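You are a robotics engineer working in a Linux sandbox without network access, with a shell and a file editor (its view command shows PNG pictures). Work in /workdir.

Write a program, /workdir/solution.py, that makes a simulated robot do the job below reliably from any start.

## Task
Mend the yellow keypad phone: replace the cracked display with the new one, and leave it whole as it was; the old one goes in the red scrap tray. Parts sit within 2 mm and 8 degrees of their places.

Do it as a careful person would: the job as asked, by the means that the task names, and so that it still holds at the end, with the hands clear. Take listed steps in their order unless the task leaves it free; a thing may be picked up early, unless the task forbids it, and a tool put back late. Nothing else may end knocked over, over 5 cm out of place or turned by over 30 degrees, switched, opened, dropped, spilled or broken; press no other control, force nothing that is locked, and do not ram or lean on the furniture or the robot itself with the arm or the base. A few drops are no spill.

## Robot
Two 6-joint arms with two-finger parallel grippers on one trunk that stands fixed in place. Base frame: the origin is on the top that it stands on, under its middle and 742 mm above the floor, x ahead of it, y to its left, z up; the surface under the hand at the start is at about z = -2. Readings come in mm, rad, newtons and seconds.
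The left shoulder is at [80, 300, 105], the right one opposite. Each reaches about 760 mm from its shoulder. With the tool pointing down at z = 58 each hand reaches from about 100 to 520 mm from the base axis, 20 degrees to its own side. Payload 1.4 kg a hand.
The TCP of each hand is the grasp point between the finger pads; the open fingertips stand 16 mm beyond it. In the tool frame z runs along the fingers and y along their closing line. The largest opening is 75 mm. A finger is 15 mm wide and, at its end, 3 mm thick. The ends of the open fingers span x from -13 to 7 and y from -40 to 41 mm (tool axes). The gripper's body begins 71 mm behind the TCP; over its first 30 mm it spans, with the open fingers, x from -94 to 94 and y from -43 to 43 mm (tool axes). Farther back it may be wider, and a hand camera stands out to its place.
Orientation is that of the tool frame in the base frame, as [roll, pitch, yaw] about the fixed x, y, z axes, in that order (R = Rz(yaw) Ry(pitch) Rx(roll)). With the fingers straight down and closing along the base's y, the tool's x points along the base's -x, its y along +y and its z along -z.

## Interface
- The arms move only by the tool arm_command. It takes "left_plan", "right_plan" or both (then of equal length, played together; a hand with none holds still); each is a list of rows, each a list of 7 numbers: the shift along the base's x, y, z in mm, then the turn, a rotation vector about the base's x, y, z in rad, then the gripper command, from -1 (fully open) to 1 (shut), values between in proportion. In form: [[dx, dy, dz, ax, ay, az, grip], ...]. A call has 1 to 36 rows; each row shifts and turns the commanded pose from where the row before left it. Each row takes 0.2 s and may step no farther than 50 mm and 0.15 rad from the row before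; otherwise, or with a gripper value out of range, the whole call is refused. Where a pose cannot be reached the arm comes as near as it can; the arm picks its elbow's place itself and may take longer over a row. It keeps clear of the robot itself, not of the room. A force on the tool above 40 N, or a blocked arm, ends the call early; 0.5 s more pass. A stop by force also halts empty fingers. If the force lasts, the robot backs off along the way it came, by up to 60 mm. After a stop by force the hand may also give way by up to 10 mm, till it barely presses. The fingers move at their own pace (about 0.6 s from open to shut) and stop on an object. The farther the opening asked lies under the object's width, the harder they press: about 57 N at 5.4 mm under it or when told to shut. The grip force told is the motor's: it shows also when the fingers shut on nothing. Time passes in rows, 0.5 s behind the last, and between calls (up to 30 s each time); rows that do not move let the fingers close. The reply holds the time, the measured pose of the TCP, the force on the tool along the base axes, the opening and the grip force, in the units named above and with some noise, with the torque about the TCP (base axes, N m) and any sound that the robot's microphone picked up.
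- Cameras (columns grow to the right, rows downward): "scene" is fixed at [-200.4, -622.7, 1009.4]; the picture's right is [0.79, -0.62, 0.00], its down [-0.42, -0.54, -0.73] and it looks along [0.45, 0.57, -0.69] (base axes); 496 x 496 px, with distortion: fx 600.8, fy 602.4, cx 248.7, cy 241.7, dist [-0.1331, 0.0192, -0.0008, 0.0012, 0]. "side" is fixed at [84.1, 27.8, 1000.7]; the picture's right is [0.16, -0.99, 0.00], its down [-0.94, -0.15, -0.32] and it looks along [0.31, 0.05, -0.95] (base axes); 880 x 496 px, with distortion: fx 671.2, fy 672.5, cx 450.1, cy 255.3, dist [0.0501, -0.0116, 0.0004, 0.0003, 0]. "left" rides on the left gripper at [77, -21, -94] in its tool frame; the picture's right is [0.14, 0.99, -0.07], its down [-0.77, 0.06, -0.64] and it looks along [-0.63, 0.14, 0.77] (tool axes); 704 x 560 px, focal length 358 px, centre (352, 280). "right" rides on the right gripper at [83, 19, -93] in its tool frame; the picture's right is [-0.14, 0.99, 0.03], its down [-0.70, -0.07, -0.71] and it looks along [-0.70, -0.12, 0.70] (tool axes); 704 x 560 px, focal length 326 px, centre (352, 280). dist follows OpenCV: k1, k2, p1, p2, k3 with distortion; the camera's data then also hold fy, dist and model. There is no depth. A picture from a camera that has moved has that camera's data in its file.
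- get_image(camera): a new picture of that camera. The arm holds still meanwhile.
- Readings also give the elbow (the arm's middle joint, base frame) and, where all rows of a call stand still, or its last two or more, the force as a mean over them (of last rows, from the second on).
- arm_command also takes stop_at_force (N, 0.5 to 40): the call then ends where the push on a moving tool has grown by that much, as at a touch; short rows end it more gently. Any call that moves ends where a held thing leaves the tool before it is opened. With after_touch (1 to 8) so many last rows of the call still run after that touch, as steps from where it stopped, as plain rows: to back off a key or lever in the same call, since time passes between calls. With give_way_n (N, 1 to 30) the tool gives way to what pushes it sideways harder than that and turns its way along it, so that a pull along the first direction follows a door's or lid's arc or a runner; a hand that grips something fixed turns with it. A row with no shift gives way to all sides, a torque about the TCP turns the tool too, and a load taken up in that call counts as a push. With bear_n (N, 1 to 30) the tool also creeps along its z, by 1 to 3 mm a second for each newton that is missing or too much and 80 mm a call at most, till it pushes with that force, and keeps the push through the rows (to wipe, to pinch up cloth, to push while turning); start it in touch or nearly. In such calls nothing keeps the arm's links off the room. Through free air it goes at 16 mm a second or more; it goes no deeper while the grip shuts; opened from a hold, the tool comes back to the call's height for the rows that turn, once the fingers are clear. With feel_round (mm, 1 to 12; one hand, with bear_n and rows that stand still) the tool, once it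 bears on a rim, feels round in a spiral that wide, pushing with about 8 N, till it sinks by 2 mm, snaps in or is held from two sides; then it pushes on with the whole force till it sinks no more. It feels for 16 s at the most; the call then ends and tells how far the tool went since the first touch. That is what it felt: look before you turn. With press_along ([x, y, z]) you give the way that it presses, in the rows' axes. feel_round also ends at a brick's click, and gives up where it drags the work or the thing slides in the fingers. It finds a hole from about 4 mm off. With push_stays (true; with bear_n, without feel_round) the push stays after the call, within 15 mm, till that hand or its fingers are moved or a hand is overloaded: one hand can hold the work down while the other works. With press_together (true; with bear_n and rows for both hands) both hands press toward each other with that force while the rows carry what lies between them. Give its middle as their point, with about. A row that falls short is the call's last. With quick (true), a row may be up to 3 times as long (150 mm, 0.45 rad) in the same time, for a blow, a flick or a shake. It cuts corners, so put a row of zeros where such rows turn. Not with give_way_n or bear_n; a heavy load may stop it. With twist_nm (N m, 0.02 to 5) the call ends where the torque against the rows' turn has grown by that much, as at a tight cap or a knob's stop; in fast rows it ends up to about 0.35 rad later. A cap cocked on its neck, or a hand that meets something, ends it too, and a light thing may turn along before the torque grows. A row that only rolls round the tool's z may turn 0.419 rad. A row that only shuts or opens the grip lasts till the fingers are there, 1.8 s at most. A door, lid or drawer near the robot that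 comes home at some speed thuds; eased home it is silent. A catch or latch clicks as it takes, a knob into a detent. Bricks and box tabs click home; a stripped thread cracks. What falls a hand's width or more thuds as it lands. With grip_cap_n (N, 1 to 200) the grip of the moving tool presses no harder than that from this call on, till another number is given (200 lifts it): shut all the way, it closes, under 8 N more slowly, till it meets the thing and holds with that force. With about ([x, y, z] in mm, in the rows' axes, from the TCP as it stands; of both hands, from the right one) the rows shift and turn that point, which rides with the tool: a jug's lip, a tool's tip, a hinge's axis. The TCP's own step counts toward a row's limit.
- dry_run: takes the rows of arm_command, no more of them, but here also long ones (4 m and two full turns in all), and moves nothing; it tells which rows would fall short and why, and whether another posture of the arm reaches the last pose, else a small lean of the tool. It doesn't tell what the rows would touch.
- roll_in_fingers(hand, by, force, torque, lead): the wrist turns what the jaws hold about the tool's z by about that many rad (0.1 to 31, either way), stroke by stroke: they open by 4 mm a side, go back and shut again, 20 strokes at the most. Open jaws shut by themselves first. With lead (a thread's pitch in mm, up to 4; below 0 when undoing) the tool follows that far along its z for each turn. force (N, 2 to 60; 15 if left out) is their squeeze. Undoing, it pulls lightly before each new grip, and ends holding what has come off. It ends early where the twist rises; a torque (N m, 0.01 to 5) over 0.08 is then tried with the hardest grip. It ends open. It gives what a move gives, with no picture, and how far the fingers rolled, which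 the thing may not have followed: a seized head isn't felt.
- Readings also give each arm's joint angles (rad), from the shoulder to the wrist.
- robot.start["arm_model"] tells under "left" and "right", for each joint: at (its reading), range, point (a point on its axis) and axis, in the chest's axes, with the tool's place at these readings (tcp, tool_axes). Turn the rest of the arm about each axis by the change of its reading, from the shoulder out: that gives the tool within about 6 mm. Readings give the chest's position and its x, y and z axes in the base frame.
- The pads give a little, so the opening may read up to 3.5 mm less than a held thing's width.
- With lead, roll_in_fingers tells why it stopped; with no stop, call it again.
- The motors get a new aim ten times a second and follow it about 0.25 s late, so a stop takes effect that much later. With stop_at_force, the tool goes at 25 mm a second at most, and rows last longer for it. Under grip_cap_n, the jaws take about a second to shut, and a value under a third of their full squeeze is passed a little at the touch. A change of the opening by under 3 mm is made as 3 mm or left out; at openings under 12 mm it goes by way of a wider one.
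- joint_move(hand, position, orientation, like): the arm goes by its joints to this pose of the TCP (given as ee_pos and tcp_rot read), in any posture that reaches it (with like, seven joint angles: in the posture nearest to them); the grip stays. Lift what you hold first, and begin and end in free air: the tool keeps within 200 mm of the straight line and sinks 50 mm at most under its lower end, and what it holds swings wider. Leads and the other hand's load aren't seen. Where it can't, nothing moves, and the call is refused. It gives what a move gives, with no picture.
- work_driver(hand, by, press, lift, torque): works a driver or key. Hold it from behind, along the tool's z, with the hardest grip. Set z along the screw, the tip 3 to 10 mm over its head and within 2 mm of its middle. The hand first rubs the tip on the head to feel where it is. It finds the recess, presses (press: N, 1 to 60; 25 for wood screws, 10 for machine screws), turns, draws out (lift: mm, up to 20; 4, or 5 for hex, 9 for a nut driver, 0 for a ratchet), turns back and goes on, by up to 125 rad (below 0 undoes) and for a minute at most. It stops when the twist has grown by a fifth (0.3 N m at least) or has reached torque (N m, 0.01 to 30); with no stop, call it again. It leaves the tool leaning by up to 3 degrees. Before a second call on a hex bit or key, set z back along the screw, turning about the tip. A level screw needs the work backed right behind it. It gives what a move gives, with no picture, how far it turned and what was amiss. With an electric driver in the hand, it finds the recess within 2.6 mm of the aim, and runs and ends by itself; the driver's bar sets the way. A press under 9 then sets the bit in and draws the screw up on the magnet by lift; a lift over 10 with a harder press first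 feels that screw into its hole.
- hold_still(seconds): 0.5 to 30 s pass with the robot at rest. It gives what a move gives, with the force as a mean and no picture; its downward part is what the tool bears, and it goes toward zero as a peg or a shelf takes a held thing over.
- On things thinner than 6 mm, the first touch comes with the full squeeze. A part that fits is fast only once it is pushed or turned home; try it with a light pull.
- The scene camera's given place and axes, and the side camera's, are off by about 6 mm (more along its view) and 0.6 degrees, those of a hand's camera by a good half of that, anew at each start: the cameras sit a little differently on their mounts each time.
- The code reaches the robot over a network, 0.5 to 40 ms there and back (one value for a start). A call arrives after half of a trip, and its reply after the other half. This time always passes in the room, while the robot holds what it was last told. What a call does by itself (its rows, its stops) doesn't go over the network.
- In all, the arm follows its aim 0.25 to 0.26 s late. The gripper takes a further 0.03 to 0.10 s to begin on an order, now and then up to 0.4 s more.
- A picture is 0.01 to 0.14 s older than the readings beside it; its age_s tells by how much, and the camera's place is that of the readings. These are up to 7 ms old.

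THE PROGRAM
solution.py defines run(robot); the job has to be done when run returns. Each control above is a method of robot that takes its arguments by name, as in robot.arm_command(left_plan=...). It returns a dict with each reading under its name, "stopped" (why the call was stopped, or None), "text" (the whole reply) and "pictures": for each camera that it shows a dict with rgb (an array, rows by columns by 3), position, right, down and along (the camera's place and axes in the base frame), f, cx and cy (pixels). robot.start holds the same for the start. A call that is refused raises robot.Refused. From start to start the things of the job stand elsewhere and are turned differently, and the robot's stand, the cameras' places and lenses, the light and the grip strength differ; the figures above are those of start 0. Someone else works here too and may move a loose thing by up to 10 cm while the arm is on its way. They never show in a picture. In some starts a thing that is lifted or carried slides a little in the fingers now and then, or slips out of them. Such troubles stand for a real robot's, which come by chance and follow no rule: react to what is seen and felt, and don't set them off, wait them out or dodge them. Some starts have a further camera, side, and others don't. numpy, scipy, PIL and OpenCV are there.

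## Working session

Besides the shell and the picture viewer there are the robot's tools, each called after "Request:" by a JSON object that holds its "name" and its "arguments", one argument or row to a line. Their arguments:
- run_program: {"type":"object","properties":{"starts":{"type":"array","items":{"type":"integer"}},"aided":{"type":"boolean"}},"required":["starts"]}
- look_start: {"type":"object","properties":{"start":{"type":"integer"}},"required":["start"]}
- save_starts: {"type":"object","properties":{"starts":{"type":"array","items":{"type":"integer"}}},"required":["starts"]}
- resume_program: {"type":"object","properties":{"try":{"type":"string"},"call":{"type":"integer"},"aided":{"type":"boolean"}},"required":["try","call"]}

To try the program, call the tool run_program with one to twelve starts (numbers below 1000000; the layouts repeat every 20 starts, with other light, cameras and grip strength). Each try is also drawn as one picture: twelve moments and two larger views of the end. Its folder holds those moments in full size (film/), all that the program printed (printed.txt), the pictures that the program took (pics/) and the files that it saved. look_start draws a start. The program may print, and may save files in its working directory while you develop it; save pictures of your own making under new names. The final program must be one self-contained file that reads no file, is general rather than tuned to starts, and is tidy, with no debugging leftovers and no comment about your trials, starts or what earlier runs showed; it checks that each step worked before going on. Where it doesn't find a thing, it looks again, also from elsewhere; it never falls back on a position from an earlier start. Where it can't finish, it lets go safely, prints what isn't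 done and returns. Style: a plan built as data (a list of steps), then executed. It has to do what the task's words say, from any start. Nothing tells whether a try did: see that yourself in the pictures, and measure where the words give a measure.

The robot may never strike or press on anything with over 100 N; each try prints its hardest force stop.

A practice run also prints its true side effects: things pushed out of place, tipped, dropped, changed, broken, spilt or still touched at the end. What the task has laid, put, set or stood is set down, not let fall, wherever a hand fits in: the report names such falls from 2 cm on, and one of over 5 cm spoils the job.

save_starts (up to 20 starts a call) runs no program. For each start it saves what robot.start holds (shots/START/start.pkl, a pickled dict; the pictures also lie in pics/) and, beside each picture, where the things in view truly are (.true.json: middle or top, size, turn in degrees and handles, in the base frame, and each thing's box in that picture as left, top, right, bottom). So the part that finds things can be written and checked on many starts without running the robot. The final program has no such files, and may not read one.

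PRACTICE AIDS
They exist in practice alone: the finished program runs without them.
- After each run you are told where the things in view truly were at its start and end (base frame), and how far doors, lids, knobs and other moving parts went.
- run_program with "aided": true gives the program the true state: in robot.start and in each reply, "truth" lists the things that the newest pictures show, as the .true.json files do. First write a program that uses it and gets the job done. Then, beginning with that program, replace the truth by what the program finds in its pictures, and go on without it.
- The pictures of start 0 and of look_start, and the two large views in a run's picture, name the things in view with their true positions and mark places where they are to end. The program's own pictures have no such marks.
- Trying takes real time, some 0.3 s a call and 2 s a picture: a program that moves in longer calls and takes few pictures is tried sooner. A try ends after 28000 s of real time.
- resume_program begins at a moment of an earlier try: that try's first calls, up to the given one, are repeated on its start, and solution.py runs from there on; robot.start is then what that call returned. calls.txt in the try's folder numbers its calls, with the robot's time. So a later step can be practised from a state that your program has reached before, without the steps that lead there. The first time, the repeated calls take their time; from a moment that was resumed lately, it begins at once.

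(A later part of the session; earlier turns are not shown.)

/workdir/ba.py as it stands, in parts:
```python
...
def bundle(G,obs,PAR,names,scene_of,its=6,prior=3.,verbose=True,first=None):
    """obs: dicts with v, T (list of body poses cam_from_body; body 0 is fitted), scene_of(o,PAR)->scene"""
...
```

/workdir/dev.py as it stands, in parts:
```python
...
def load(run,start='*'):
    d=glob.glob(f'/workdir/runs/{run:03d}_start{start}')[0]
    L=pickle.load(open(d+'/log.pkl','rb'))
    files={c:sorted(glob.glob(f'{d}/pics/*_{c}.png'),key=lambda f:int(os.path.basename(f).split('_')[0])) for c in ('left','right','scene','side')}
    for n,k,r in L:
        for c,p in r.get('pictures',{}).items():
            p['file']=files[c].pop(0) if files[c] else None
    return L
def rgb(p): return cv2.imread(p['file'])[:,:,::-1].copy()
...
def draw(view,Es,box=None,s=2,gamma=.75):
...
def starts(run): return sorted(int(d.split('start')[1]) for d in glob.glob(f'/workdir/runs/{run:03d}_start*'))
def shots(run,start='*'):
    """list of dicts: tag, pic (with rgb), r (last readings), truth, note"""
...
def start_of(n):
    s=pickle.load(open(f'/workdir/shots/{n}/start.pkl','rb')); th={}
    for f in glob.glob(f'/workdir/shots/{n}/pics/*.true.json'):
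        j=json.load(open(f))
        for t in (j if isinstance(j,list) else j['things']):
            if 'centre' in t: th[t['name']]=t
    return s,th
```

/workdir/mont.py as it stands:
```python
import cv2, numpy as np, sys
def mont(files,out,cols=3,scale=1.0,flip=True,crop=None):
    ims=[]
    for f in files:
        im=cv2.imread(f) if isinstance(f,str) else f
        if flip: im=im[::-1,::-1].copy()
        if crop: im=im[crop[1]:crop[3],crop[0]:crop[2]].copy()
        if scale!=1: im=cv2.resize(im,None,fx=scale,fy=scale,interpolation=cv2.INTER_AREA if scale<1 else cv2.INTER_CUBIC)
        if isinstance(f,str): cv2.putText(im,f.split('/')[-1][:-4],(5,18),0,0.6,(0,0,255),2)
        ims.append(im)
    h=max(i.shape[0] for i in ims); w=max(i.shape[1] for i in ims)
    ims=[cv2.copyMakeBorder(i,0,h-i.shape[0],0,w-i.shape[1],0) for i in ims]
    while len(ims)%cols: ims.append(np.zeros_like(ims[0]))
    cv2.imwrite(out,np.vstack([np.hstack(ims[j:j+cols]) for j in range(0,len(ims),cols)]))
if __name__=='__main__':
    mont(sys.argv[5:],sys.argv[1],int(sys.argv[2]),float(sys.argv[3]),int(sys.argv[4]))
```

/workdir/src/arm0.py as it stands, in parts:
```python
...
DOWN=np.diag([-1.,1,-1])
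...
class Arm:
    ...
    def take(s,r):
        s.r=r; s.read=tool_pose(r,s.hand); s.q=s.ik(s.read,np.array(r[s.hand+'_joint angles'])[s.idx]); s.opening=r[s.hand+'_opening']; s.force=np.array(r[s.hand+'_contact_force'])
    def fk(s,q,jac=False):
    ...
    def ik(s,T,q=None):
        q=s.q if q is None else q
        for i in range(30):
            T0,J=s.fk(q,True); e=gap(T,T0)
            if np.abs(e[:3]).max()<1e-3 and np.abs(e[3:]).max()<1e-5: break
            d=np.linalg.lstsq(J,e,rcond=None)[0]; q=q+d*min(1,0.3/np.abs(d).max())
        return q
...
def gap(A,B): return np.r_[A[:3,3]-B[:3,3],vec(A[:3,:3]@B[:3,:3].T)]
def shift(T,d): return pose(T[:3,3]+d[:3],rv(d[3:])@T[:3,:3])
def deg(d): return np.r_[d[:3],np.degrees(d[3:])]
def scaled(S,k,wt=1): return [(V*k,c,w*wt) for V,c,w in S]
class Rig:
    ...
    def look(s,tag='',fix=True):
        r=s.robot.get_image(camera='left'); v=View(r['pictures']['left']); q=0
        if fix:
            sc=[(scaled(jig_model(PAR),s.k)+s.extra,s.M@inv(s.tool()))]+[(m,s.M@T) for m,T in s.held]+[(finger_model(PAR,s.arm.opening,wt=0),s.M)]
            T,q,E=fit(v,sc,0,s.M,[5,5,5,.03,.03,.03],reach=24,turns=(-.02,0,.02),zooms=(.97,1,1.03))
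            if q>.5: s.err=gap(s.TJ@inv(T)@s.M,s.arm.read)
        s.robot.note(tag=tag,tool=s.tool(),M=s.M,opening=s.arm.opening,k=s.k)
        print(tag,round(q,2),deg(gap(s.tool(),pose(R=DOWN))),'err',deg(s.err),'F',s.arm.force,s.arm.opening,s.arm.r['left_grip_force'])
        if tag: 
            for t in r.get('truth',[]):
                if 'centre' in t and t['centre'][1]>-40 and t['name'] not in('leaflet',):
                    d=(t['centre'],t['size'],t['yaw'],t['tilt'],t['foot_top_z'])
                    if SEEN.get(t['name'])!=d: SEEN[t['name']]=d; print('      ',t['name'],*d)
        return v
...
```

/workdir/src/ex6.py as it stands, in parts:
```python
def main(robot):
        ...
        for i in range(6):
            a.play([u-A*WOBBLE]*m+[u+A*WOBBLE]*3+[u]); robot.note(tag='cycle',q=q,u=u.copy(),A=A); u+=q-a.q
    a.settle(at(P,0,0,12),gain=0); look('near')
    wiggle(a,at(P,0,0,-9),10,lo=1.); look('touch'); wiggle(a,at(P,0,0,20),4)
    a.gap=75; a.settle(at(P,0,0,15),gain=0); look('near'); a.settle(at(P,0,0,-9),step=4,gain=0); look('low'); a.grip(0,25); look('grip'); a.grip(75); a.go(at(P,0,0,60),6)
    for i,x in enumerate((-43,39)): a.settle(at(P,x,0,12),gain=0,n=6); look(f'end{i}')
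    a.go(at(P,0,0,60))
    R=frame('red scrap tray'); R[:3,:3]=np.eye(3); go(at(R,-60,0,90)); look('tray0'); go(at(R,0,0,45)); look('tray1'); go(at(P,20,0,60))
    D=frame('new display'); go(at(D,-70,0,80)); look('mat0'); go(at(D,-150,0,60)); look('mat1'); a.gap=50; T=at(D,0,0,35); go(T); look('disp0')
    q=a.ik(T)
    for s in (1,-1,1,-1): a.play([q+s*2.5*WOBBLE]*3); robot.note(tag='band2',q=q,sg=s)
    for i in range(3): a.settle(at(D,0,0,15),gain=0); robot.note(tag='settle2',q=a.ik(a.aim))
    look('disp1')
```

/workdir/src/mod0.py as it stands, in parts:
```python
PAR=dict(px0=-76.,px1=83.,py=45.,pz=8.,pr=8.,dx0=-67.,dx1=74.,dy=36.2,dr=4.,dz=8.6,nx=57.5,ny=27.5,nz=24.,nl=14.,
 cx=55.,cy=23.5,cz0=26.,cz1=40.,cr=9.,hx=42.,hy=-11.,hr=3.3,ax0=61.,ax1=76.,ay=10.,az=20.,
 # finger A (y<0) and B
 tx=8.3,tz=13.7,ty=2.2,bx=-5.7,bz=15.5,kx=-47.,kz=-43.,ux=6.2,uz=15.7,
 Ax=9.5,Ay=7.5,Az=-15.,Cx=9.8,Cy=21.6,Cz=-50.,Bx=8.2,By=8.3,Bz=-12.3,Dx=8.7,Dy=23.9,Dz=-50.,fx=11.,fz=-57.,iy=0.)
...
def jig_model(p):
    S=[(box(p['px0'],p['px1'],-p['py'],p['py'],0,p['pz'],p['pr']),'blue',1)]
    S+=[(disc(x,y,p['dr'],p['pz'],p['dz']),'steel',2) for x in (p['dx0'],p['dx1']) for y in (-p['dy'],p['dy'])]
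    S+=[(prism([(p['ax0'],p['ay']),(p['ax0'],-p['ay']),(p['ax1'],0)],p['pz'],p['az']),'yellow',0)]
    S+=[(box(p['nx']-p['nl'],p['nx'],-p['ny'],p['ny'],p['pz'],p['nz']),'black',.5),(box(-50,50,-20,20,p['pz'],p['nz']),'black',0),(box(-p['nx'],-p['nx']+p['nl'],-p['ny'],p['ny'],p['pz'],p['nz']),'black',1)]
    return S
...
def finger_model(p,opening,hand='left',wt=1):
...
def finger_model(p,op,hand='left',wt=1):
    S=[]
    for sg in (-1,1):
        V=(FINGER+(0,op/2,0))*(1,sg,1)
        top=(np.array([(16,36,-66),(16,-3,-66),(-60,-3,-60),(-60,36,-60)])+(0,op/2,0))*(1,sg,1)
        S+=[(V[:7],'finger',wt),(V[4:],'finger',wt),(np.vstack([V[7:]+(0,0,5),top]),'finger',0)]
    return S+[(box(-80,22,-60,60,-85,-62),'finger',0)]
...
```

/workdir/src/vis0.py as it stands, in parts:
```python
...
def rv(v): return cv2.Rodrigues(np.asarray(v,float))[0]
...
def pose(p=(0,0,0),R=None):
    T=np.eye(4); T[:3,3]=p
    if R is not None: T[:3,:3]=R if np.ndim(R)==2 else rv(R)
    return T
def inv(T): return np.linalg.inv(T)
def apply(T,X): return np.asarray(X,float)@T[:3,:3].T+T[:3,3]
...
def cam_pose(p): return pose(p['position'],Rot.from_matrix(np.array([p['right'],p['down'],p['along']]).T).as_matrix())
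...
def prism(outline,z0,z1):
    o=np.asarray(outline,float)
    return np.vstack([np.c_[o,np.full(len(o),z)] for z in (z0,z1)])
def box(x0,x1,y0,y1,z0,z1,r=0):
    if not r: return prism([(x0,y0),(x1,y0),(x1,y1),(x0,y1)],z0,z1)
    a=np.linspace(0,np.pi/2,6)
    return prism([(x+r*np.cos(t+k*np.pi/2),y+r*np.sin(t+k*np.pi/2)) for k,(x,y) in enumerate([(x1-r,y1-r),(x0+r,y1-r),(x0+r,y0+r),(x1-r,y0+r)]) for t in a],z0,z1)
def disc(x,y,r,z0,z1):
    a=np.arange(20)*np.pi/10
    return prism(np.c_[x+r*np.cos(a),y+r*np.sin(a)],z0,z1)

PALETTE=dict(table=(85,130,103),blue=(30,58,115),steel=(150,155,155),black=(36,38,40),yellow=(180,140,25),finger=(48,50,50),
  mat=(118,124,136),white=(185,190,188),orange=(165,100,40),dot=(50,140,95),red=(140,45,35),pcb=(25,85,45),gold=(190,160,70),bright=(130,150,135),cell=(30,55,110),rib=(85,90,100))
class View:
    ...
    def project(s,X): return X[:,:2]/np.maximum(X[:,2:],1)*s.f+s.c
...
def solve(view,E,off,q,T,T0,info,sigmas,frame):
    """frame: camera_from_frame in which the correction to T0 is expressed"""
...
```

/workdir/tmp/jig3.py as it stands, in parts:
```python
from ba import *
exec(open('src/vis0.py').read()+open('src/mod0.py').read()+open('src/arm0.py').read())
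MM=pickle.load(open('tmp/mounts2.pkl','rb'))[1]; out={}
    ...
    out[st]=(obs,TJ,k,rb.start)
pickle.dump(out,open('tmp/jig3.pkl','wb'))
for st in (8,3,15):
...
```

View /workdir/tmp/m.png

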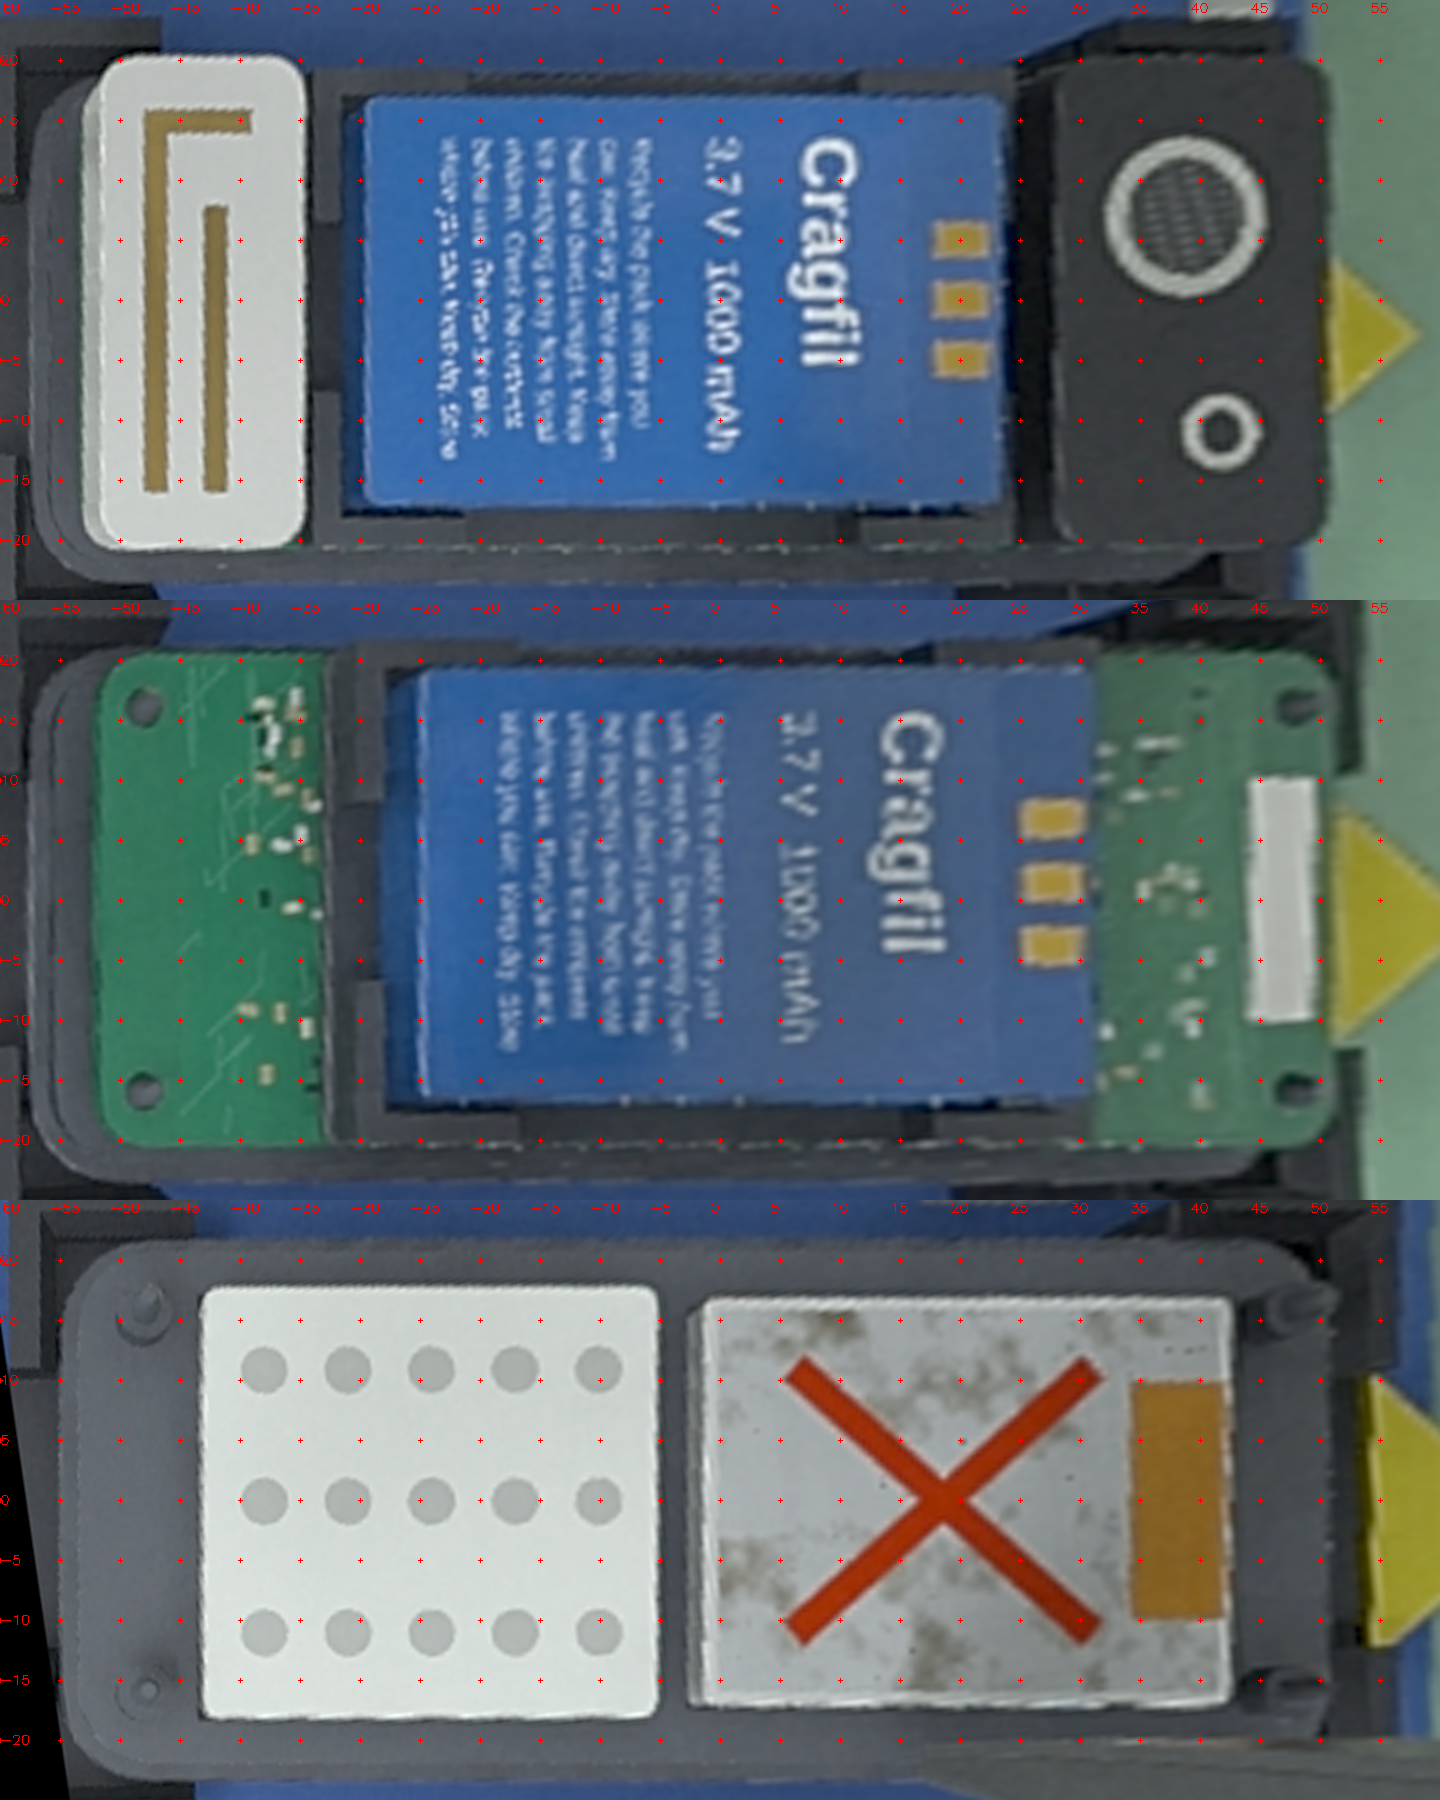

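```bash
cd /workdir && cat >> src/mod0.py <<'EOF'
PALETTE.update(deck=(62,64,70),pcb=(30,100,60),cell=(30,75,145),gold=(135,110,50),grey=(140,145,142),cross=(135,35,15),orange=(150,95,25))
PAR.update(s0=27.5,s1=50.5,sy=20.3,sz=37.7,sr=3.,r1x=38.7,r1y=7.,r1=6.6,r1i=5.,r2x=41.7,r2y=-11.,r2=3.4,r2i=2.,rz=38.,
 a0=-51.5,a1=-34.5,aw=20.3,at=37.8,ar=3.,t0=-48.,tz_=38.,b0=-29.7,b1=23.3,by=17.,bt=38.,g0=18.,g1=22.3,c0=-34.,c1=27.,ct=35.5,
 p0=-51.3,p1=51.3,pw=20.3,pt=31.5,prr=4.,l0=44.,l1=49.5,ho=48.,k0=-43.,k1=-5.,ky=18.,kt=30.2,kd=-38.,e0=-1.6,e1=42.4,ey=17.,et=30.2,eb=26.5,o0=34.2,o1=42.2,xx=18.5,fx_=53.,fy=21.7,ft=27.9,gx=18.5,gr=5.)
def front_model(p):
    return [(box(-p['fx_'],p['fx_'],-p['fy'],p['fy'],24,p['ft'],7),'deck',0),(box(p['k0'],p['k1'],-p['ky'],p['ky'],p['kt']-.8,p['kt'],1.5),'white',1)]+[(disc(p['kd']+7*i,y,2,p['kt'],p['kt']),'grey',.5) for i in range(5) for y in (-11,0,11)]
def display_model(p,new=False):
    z=p['et']
    S=[(box(p['e0'],p['e1'],-p['ey'],p['ey'],p['eb'],z,1),'white',1),(box(p['o0'],p['o1'],-10,10,z,z),'orange',1)]
    if new: return S+[(disc(p['gx'],0,p['gr'],z,z),'dot',1)]
    return S+[(prism(np.array([(-13.2,10.1),(-11.5,12),(13.2,-10.1),(11.5,-12)])*(1,s)+(p['xx'],0),z,z),'cross',1) for s in (1,-1)]
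def stack_model(p):
    z=p['pt']
    return ([(box(p['p0'],p['p1'],-p['pw'],p['pw'],z-1.1,z,p['prr']),'pcb',1),(box(p['l0'],p['l1'],-10,10,z,z),'white',1)]
      +[(box(p['c0'],p['c1'],-p['pw'],p['pw'],z,p['ct']),'black',.5),(box(p['b0'],p['b1'],-p['by'],p['by'],p['ct'],p['bt'],1),'cell',1)]+[(box(p['g0'],p['g1'],y-1.5,y+1.5,p['bt'],p['bt']),'gold',1) for y in (-5,0,5)])
def speaker_model(p):
    z=p['rz']
    return [(box(p['s0'],p['s1'],-p['sy'],p['sy'],p['pt'],p['sz'],p['sr']),'black',1),(disc(p['r1x'],p['r1y'],p['r1'],z,z),'steel',1),(disc(p['r1x'],p['r1y'],p['r1i'],z,z),'deck',1),(disc(p['r2x'],p['r2y'],p['r2'],z,z),'steel',1),(disc(p['r2x'],p['r2y'],p['r2i'],z,z),'black',1)]
def antenna_model(p):
    z=p['tz_']; t=p['t0']
    return [(box(p['a0'],p['a1'],-p['aw'],p['aw'],p['pt'],p['at'],p['ar']),'white',1)]+[(box(t+a,t+b,c,d,z,z),'gold',1) for a,b,c,d in ((0,2,-16,16),(0,9,14,16),(5,7,-16,8))]
EOF
cat > tmp/parts.py <<'EOF'
from ba import *
exec(open('src/vis0.py').read()+open('src/mod0.py').read())
M=pickle.load(open('tmp/mounts2.pkl','rb'))[1][0]; obs=[]
full=[front_model,stack_model,speaker_model,antenna_model]
for run,I,parts in ((9,range(4,16),full),(13,(1,2),full),(13,(18,19),[front_model,stack_model,antenna_model]),(13,(35,36,37),full[:2]),(17,(1,2,3,4),[front_model,display_model])):
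    S=shots(run)
    for i in I:
        o=S[i]; n=o['note']
        T=n['M']@inv(n['tool']) if 'tool' in n else inv(cam_pose(o['pic']))@pose((360,244,-2),(0,0,np.radians(4)))
        obs.append(dict(v=View(o['pic']),T=T,op=o['r']['left_opening'],parts=parts))
sc=lambda o,P:[(jig_model(P)+sum((m(P) for m in o['parts']),[]),o['T']),(finger_model(P,o['op'],wt=0),M)]
bundle(globals(),obs,PAR,'s0 s1 sy sz r1x r1y r1 r1i r2x r2y r2 r2i rz a0 a1 aw at ar t0 tz_ b0 b1 by bt g0 g1 c0 c1 ct p0 p1 pw pt prr l0 l1 k0 k1 ky kt kd e0 e1 ey et eb o0 o1 xx'.split(),sc,8,prior=1,first=dict(reach=70,turns=(-.06,-.03,0,.03,.06),zooms=(.96,1,1.04,1.08)))
print([round(float(o['q']),2) for o in obs])
mont([draw(o['v'],[o['E']],s=2) for o in [obs[i] for i in (2,5,8,13,17,20)]],'tmp/m.png',3,1,True)
EOF
time python tmp/parts.py
```

```text
0 0.876 0.751
1 0.911 0.796
2 0.912 0.802
3 0.912 0.804
4 0.912 0.808
5 0.912 0.81
6 0.91 0.807
7 0.91 0.804
s0=27.51, s1=50.98, sy=20.15, sz=37.91, r1x=38.91, r1y=7.00, r1=6.59, r1i=4.88, r2x=41.90, r2y=-10.99, r2=3.09, r2i=1.67, rz=37.84, a0=-51.62, a1=-34.54, aw=20.53, at=37.67, ar=3.12, t0=-48.01, tz_=37.79, b0=-29.36, b1=23.34, by=16.92, bt=38.14, g0=17.74, g1=22.10, c0=-33.42, c1=27.33, ct=33.32, p0=-51.58, p1=51.41, pw=20.56, pt=31.54, prr=4.32, l0=44.20, l1=49.47, k0=-42.92, k1=-4.93, ky=18.03, kt=29.64, kd=-37.83, e0=-0.93, e1=42.67, ey=16.92, et=30.13, eb=26.55, o0=34.30, o1=42.74, xx=18.66
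sd [0.08 0.14 0.07 0.14 0.07 0.04 0.03 0.04 0.08 0.05 0.06 0.04 0.08 0.03 0.03 0.03 0.08 0.11 0.03 0.06 0.04 0.06 0.02 0.05 0.06 0.07 0.07 0.15 0.07 0.09 0.1  0.03 0.07 0.27 0.11 0.11 0.04 0.07 0.03
 0.13 0.05 0.19 0.18 0.04 0.18 0.4  0.15 0.17 0.12]
[0.89, 0.94, 0.93, 0.89, 0.91, 0.91, 0.92, 0.84, 0.8, 0.87, 0.83, 0.92, 0.87, 0.88, 0.96, 0.95, 0.88, 0.93, 0.89, 0.98, 0.98, 0.98, 0.98]
real	0m16.936s
user	0m29.711s
sys	0m0.203s
```

View /workdir/tmp/m.png

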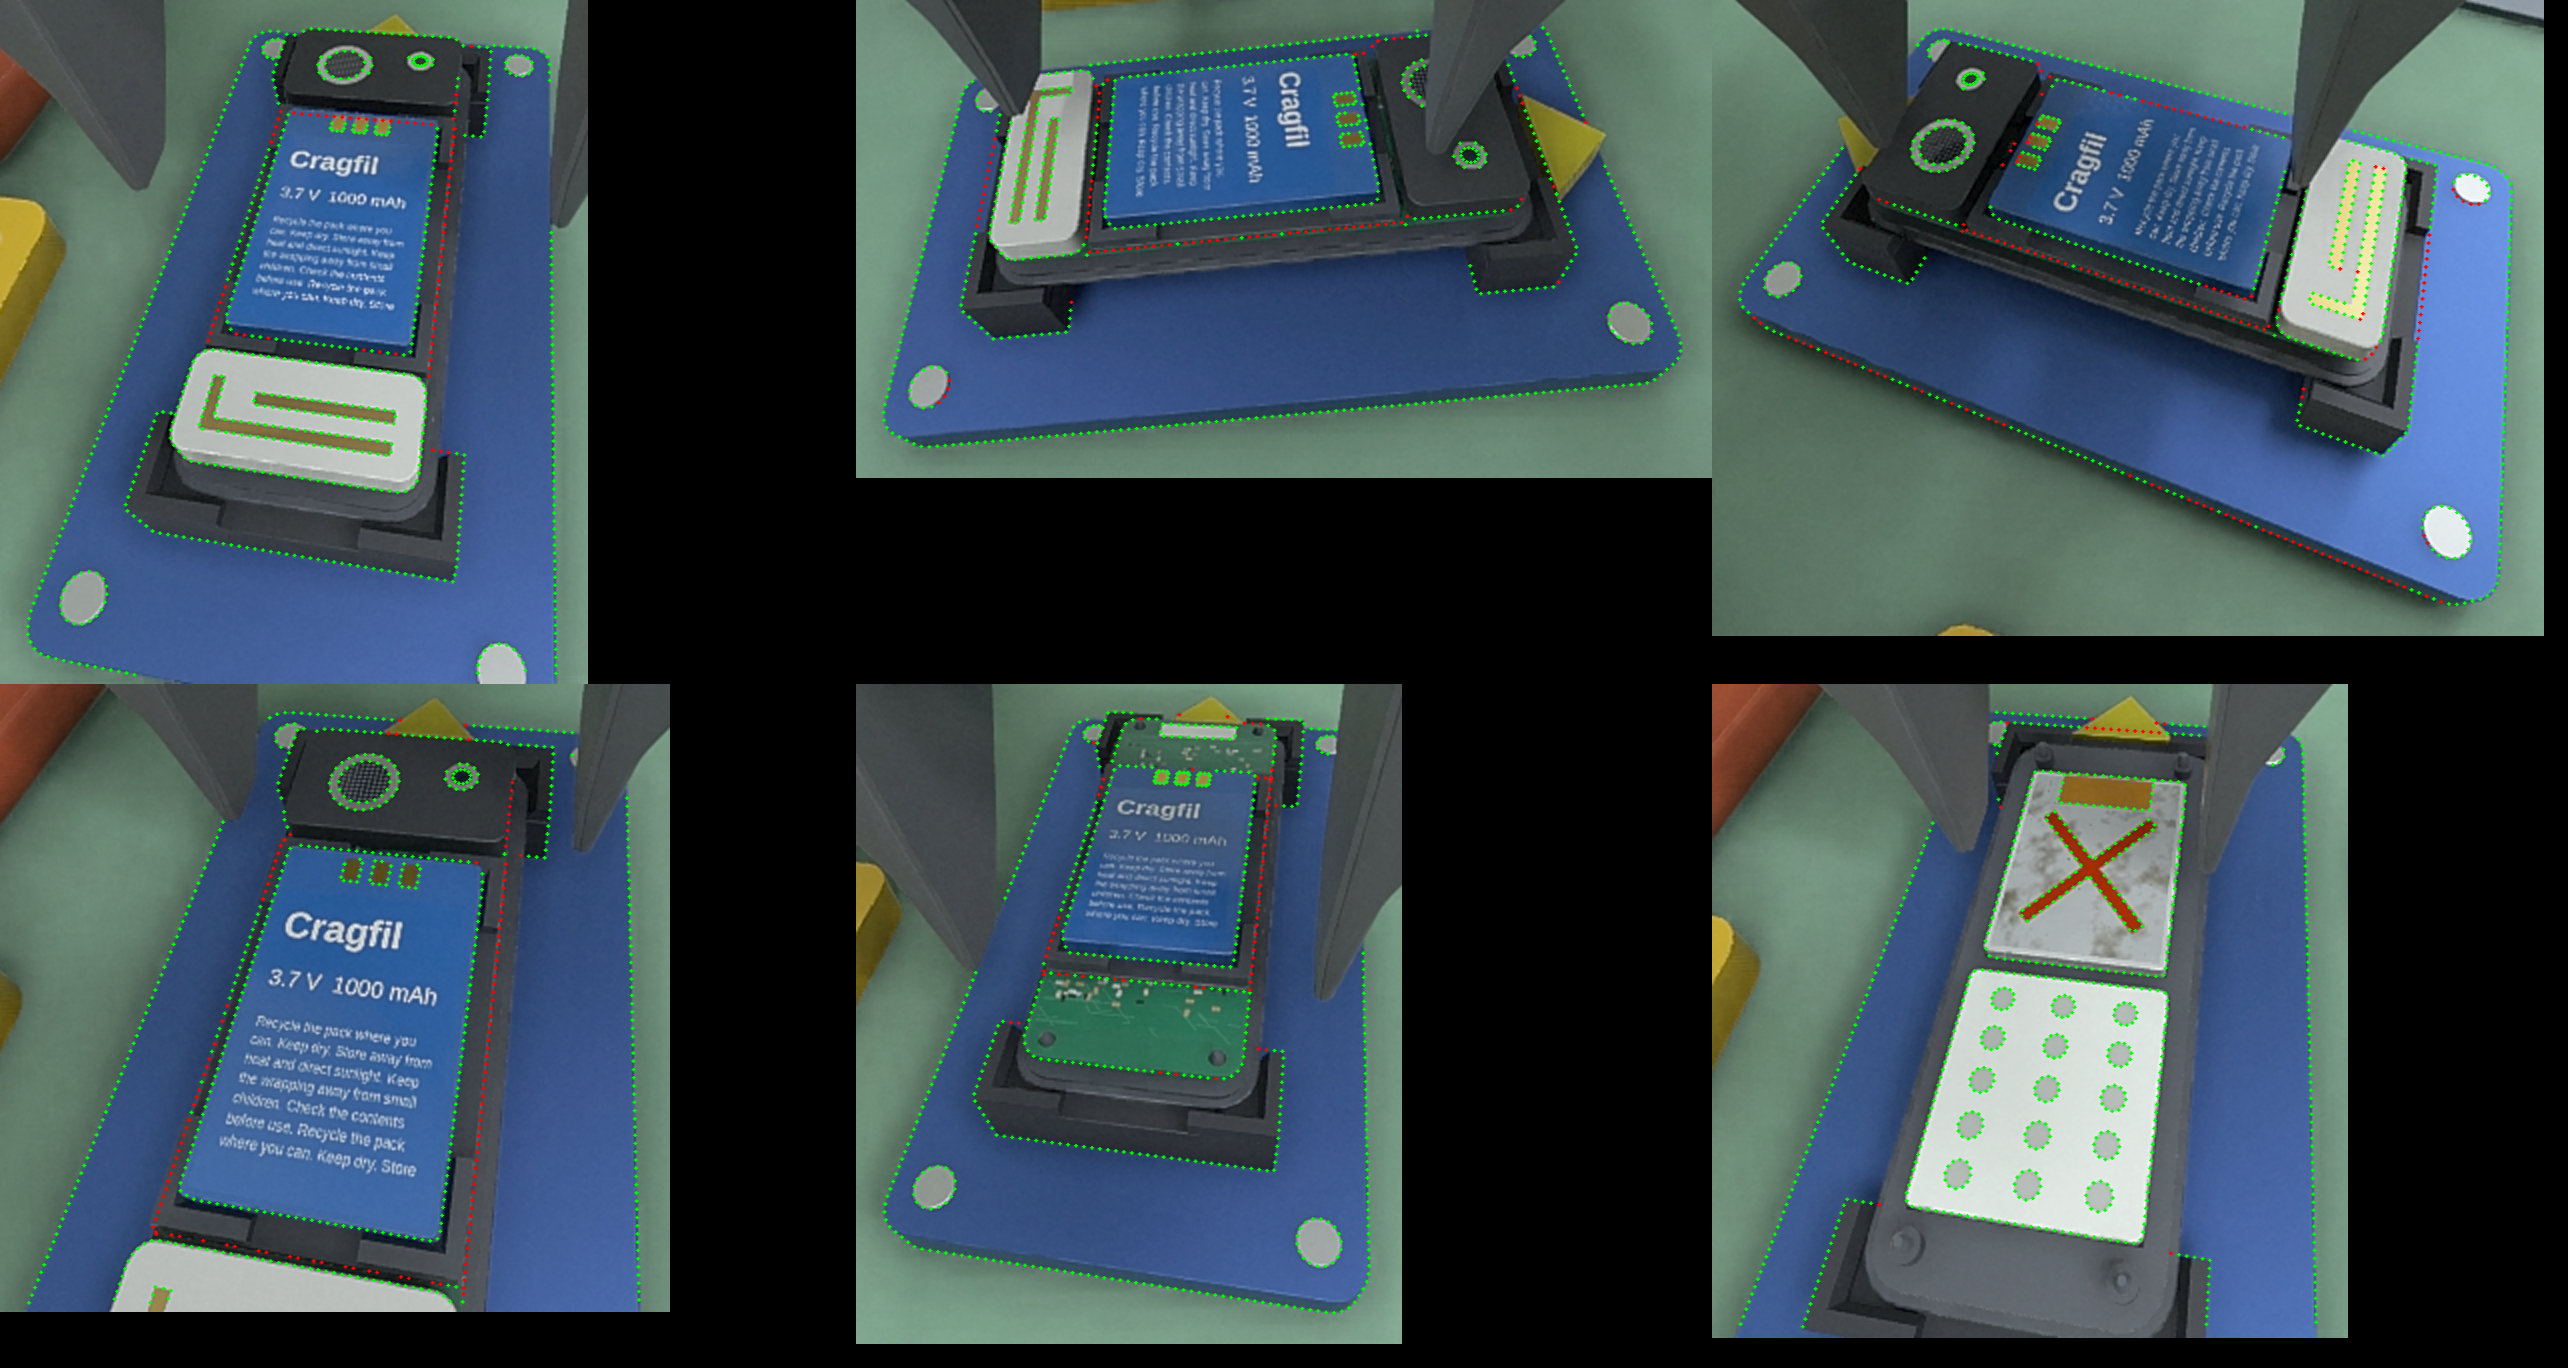

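```bash
cd /workdir && cat > tmp/disp.py <<'EOF'
from ba import *
exec(open('src/vis0.py').read()+open('src/mod0.py').read()+open('src/arm0.py').read())
MM=pickle.load(open('tmp/mounts2.pkl','rb'))[1]; J=pickle.load(open('tmp/jig3.pkl','rb')); obs=[]
PAR.update(e0=-1.2,e1=42.8,et=30.15,eb=26.3,o0=34.3,o1=42.8,gx=18.7)
class R_: pass
for st in J:
    ob,TJ,k,start=J[st]; M=MM[st]; rb=R_(); rb.start=start; a=Arm(rb,'left')
    ref=[o for o in ob if o['tag']=='near'][-1]
    def unroll(read,q): return read[:3,:3]@rv([0,0,-(q[5])*np.sign(a.ax[5]@a.home[:3,2])])
    U=unroll(ref['read'],ref['qj']); e=gap(ref['tool'],ref['read']); er=U.T@e[3:]
    th=start_of(st)[1]['new display']
    TD=pose((*th['centre'][:2],th['foot_top_z'][1]),(0,0,np.radians(th['yaw']+90)))@pose(-np.array([20.8,0,30.15])*k)
    for o in shots(23,st):
        if o['tag'] in ('mat0','mat1','disp0','disp1'):
            a.take(o['r']); tool=shift(a.read,np.r_[e[:3],unroll(a.read,a.q)@er])
            obs.append(dict(v=View(o['pic']),T=M@inv(tool)@TD,op=a.opening,k=k,M=M,ground='mat',tool=tool,TD=TD,tag=o['tag'],st=st))
sc=lambda o,P:[(scaled(display_model(P,True),o['k']),o['T']),(finger_model(P,o['op'],wt=0),o['M'])]
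bundle(globals(),obs,PAR,'e0 ey eb o0 gx gr'.split(),sc,8,prior=1,first=dict(reach=40,turns=(-.06,-.03,0,.03,.06),zooms=(.96,1,1.04)))
ims=[]
for o in obs:
    W=o['tool']@inv(o['M'])@o['T']; C=pose(np.array([20.8,0,30.15])*o['k'])
    if o['tag'][0]=='d': print(o['st'],o['tag'],round(o['q'],2),deg(gap(W@C,o['TD']@C)))
    if o['tag']=='mat1' and len(ims)<5:
        W=W@C; W[:3,:3]=o['TD'][:3,:3]; T=o['M']@inv(o['tool'])@W; v=o['v']
        s=4; x,y=np.meshgrid(np.arange(-240,60,1/s),np.arange(20,-90,-1/s))
        uv=v.project(apply(T,np.c_[x.ravel(),y.ravel(),np.full(x.size,-3.9)])).reshape(*x.shape,2).astype(np.float32)
        im=cv2.remap(v.rgb[:,:,::-1],uv[...,0],uv[...,1],cv2.INTER_CUBIC)
        for a in range(-240,60,20):
            cv2.putText(im,str(a),((a+240)*s-10,12),0,.45,(0,0,255))
            for b in range(-80,20,20): cv2.drawMarker(im,((a+240)*s,(20-b)*s),(0,0,255),0,5)
        ims.append(im)
cv2.imwrite('tmp/m.png',np.vstack(ims[:3]))
EOF
time python tmp/disp.py
```

```text
0 0.905 0.811
1 0.99 0.885
2 0.991 0.885
3 0.991 0.885
4 0.991 0.885
5 0.991 0.885
6 0.991 0.885
7 0.991 0.885
e0=-1.00, ey=17.19, eb=26.40, o0=34.59, gx=18.46, gr=5.82
sd [0.21 0.06 0.17 0.07 0.15 0.03]
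8 disp0 0.97 [ 1.1   2.92 -0.15 -0.78  0.17 -0.11]
8 disp1 0.99 [ 0.39  2.38  0.28 -0.09 -0.29 -0.01]
1 disp0 0.97 [ 0.84  2.73 -2.66 -0.16 -0.96  0.14]
1 disp1 1.0 [ 0.74  0.88 -1.1  -0.1  -1.02  0.2 ]
14 disp0 1.0 [ 3.89  1.15 -0.2  -0.32 -0.36  0.23]
14 disp1 1.0 [ 2.59  0.72  0.64 -0.37 -0.38  0.34]
12 disp0 1.0 [  2.39 -10.96   3.06  -0.13  -0.71  -0.79]
12 disp1 1.0 [  2.21 -12.69   3.63  -0.3   -0.66  -0.97]
0 disp0 1.0 [ 2.92  4.37 -1.59 -0.24 -0.77  0.53]
0 disp1 0.99 [ 1.32  2.5  -0.51 -0.58 -0.63  0.63]
4 disp0 0.99 [ 1.58  1.73 -0.61 -0.41 -1.34 -0.04]
4 disp1 0.99 [ 0.49 -0.14  0.67 -0.48 -0.74  0.01]
3 disp0 1.0 [ 1.85 -1.96  2.13 -0.21 -0.38 -0.23]
3 disp1 1.0 [-1.91 -6.47  2.28 -0.41 -0.31 -6.03]
9 disp0 1.0 [ 0.02 -0.82 -1.2  -0.43 -0.9  -0.74]
9 disp1 0.99 [-0.92 -1.78 -0.38 -0.57 -0.99 -0.86]
6 disp0 1.0 [-0.91  1.47 -2.43 -0.32 -0.91 -0.26]
6 disp1 0.98 [-0.93 -0.53 -1.98 -0.45 -0.25 -0.07]
15 disp0 0.99 [-2.35  0.94 -0.04 -0.52 -0.75 -0.23]
15 disp1 0.99 [-2.02 -1.2   0.26 -0.43 -0.83 -0.21]
real	0m5.092s
user	0m5.194s
sys	0m0.308s
```

View /workdir/tmp/m.png

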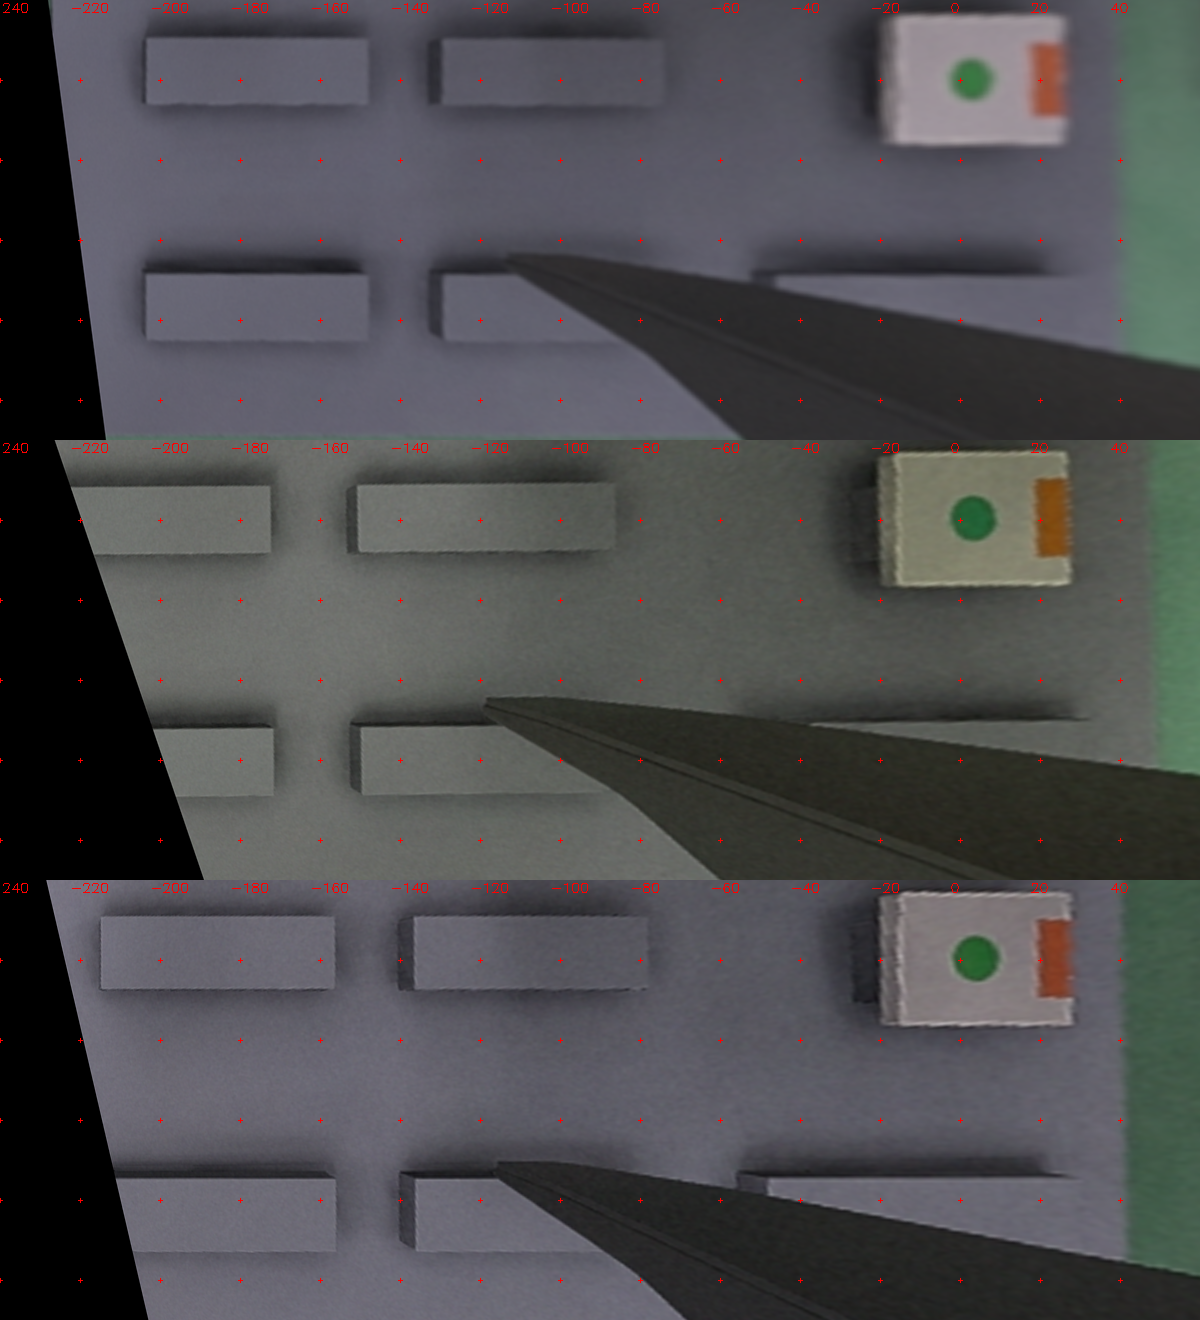

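```bash
cd /workdir && cat > tmp/a.py <<'EOF'
from dev import *
exec(open('src/vis0.py').read()+open('src/mod0.py').read()+open('src/arm0.py').read())
for st in starts(23):
    seen={}
    for o in shots(23,st):
        for n,t in o['truth'].items():
            d=(t['centre'],t['yaw'])
            if n in seen and np.abs(np.array(seen[n][0])-d[0]).max()>1: print(st,o['tag'],n,seen[n],d)
            seen[n]=d
class R_: pass
for run,st in ((23,0),(23,8),(23,12)):
    L=load(run,st); rb=R_(); rb.start=L[0][2]; a=Arm(rb,'left'); aim=a.read; X=[];Y=[]
    for n,k,r in L:
        if n=='arm_command':
            for row in k['left_plan']: aim=shift(aim,np.array(row[:6]))
            a.take(r); qc=a.ik(aim); T,J=a.fk(a.q,True)
            tau=J[:3].T@a.force/1000+J[3:].T@np.array(r['left_wrist_torque'])
            X.append(qc-a.q); Y.append(-tau)
    X=np.array(X);Y=np.array(Y)
    print(st,[(round(np.polyfit(X[:,j],Y[:,j],1)[0],1),round(np.corrcoef(X[:,j],Y[:,j])[0,1],2)) for j in range(6)])
print(a.pt,a.ax,a.home)
J=pickle.load(open('tmp/jig3.pkl','rb'))
for o in J[12][0]: print(o['tag'],round(o['q'],2),deg(gap(o['tool'],o['read'])),o['read'][:3,3])
for r in (180,250,320,400):
    q=a.ik(pose((60+r,300,48),DOWN)); T,Jm=a.fk(q,True); C=Jm@np.diag(1/np.array([80,80,80,10,10,10])/1000)@Jm.T
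    print(r,q,Jm[2],Jm[0],'per 10N z',deg(C[:,2]*10),'force for 10mm z',np.linalg.solve(C,[0,0,10,0,0,0]))
EOF
python tmp/a.py | sed 's/np.float64//g'
```

```text
1 jig0 leaflet ([603.0, 137.0, 130.0], -95.0) ([547.0, -491.0, 130.0], -95.0)
1 end1 leaflet ([547.0, -491.0, 130.0], -95.0) ([603.0, 137.0, 130.0], -95.0)
1 tray1 leaflet ([603.0, 137.0, 130.0], -95.0) ([547.0, -491.0, 130.0], -95.0)
3 disp1 new display ([428.0, -78.0, 13.0], -105.0) ([426.0, -82.0, 13.0], -111.0)
9 jig0 leaflet ([649.0, -288.0, 123.0], -75.0) ([503.0, 254.0, 123.0], -78.0)
9 jig1 leaflet ([503.0, 254.0, 123.0], -78.0) ([649.0, -288.0, 123.0], -75.0)
9 disp0 leaflet ([649.0, -288.0, 123.0], -75.0) ([503.0, 254.0, 123.0], -78.0)
0 [((19.9), (0.46)), ((-24.6), (-0.66)), ((94.3), (0.89)), ((-38.1), (-0.48)), ((0.9), (0.09)), ((5.4), (0.52))]
8 [((17.4), (0.57)), ((-12.5), (-0.46)), ((82.5), (0.89)), ((-24.5), (-0.43)), ((-4.7), (-0.32)), ((4.8), (0.47))]
12 [((23.5), (0.35)), ((-25.9), (-0.7)), ((67.9), (0.78)), ((-55.5), (-0.63)), ((1.7), (0.18)), ((6.2), (0.41))]
[[ 59.9 300.2  64.1]
 [ 79.9 299.9 105. ]
 [191.1 298.6 344.4]
 [443.1 295.5 356.5]
 [482.8 295.  282.6]
 [443.3 294.7 247.2]] [[ 0.    0.   -1.  ]
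 [ 0.01  1.    0.  ]
 [ 0.01  1.    0.  ]
 [ 0.01  1.    0.  ]
 [ 1.   -0.01  0.  ]
 [-0.    0.02  1.  ]] [[ -1.    -0.01   0.   399.6 ]
 [ -0.01   1.    -0.02 291.3 ]
 [ -0.    -0.02  -1.   116.1 ]
 [  0.     0.     0.     1.  ]]
jig0 0.99 [ 4.11  5.88 -1.51  3.    1.67 -5.17] [400.8 105.8 120.7]
jig1 0.99 [ 1.29  3.56 -1.82  2.54  2.26 -5.6 ] [405.9 145.6 102.1]
jig2 0.99 [ 6.53  5.86 -0.32  3.29  1.34 -5.01] [398.7  80.2 101. ]
jig3 1.0 [ 1.9   5.59 -3.02  3.82  2.01 -5.29] [389.8 106.2  77.3]
near 1.0 [ 3.94  6.35 -0.9   2.97  1.73 -5.45] [375.  110.5  65.8]
near 1.0 [ 3.61  6.38 -0.37  2.96  1.89 -5.37] [379.  111.2  55.7]
touch 1.0 [ 3.21  6.79  0.58  2.93  1.98 -5.33] [378.1 111.4  45.2]
near 1.0 [ 3.27  5.85 -0.87  2.86  1.8  -5.46] [380.4 110.7  58.6]
low 0.99 [ 3.34  6.46 -0.59  2.92  1.91 -5.44] [380.8 110.1  35.6]
grip 1.0 [ 3.22  4.83 -0.75  2.75  1.68 -5.43] [379.6 105.   35.6]
end0 0.99 [ 4.19  7.48 -0.58  2.93  1.73 -5.43] [334.9 115.1  54.8]
end1 1.0 [ 3.61  5.27 -0.73  2.87  2.05 -5.38] [418.8 107.4  52.8]
mat0 1.0 [ 4.72 11.26 -3.06  4.61  0.92 -4.97] [368.  -42.6 106.5]
mat1 0.99 [ 7.12 13.14 -3.22  4.05  0.9  -5.28] [301.3 -38.1  67.8]
180 [ 0.   -0.14  2.26  1.02  1.57  0.  ] [  -0.   -160.1  -195.83   44.06   -0.08   -0.  ] [  -0.2   -57.   -318.54 -240.36    0.12    0.09] per 10N z [-1.65 -0.01  9.94 -0.   -0.02 -0.  ] force for 10mm z [  3.9   -0.    10.75   1.36 899.61  -0.38]
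250 [0.   0.13 2.   1.01 1.57 0.  ] [  -0.   -230.1  -195.77   44.06   -0.07   -0.  ] [  -0.2   -57.   -318.73 -240.36    0.09    0.09] per 10N z [-1.15 -0.01 13.35 -0.   -0.53 -0.  ] force for 10mm z [   6.09   -0.      9.02    1.29 1465.     -0.57]
320 [0.   0.39 1.67 1.09 1.57 0.  ] [  -0.   -300.1  -200.72   44.06   -0.06   -0.  ] [  -0.2   -57.   -301.55 -240.36    0.07    0.09] per 10N z [-0.89 -0.01 18.23 -0.   -1.06 -0.  ] force for 10mm z [   9.41   -0.      8.25    1.37 2269.88   -0.86]
400 [0.   0.71 1.17 1.26 1.57 0.  ] [  -0.   -380.1  -207.71   44.06   -0.06   -0.  ] [  -0.2   -57.   -256.9  -240.36    0.06    0.09] per 10N z [-1.21 -0.01 25.39 -0.   -1.69 -0.  ] force for 10mm z [  22.04   -0.01   11.      2.22 5188.11   -1.96]
```

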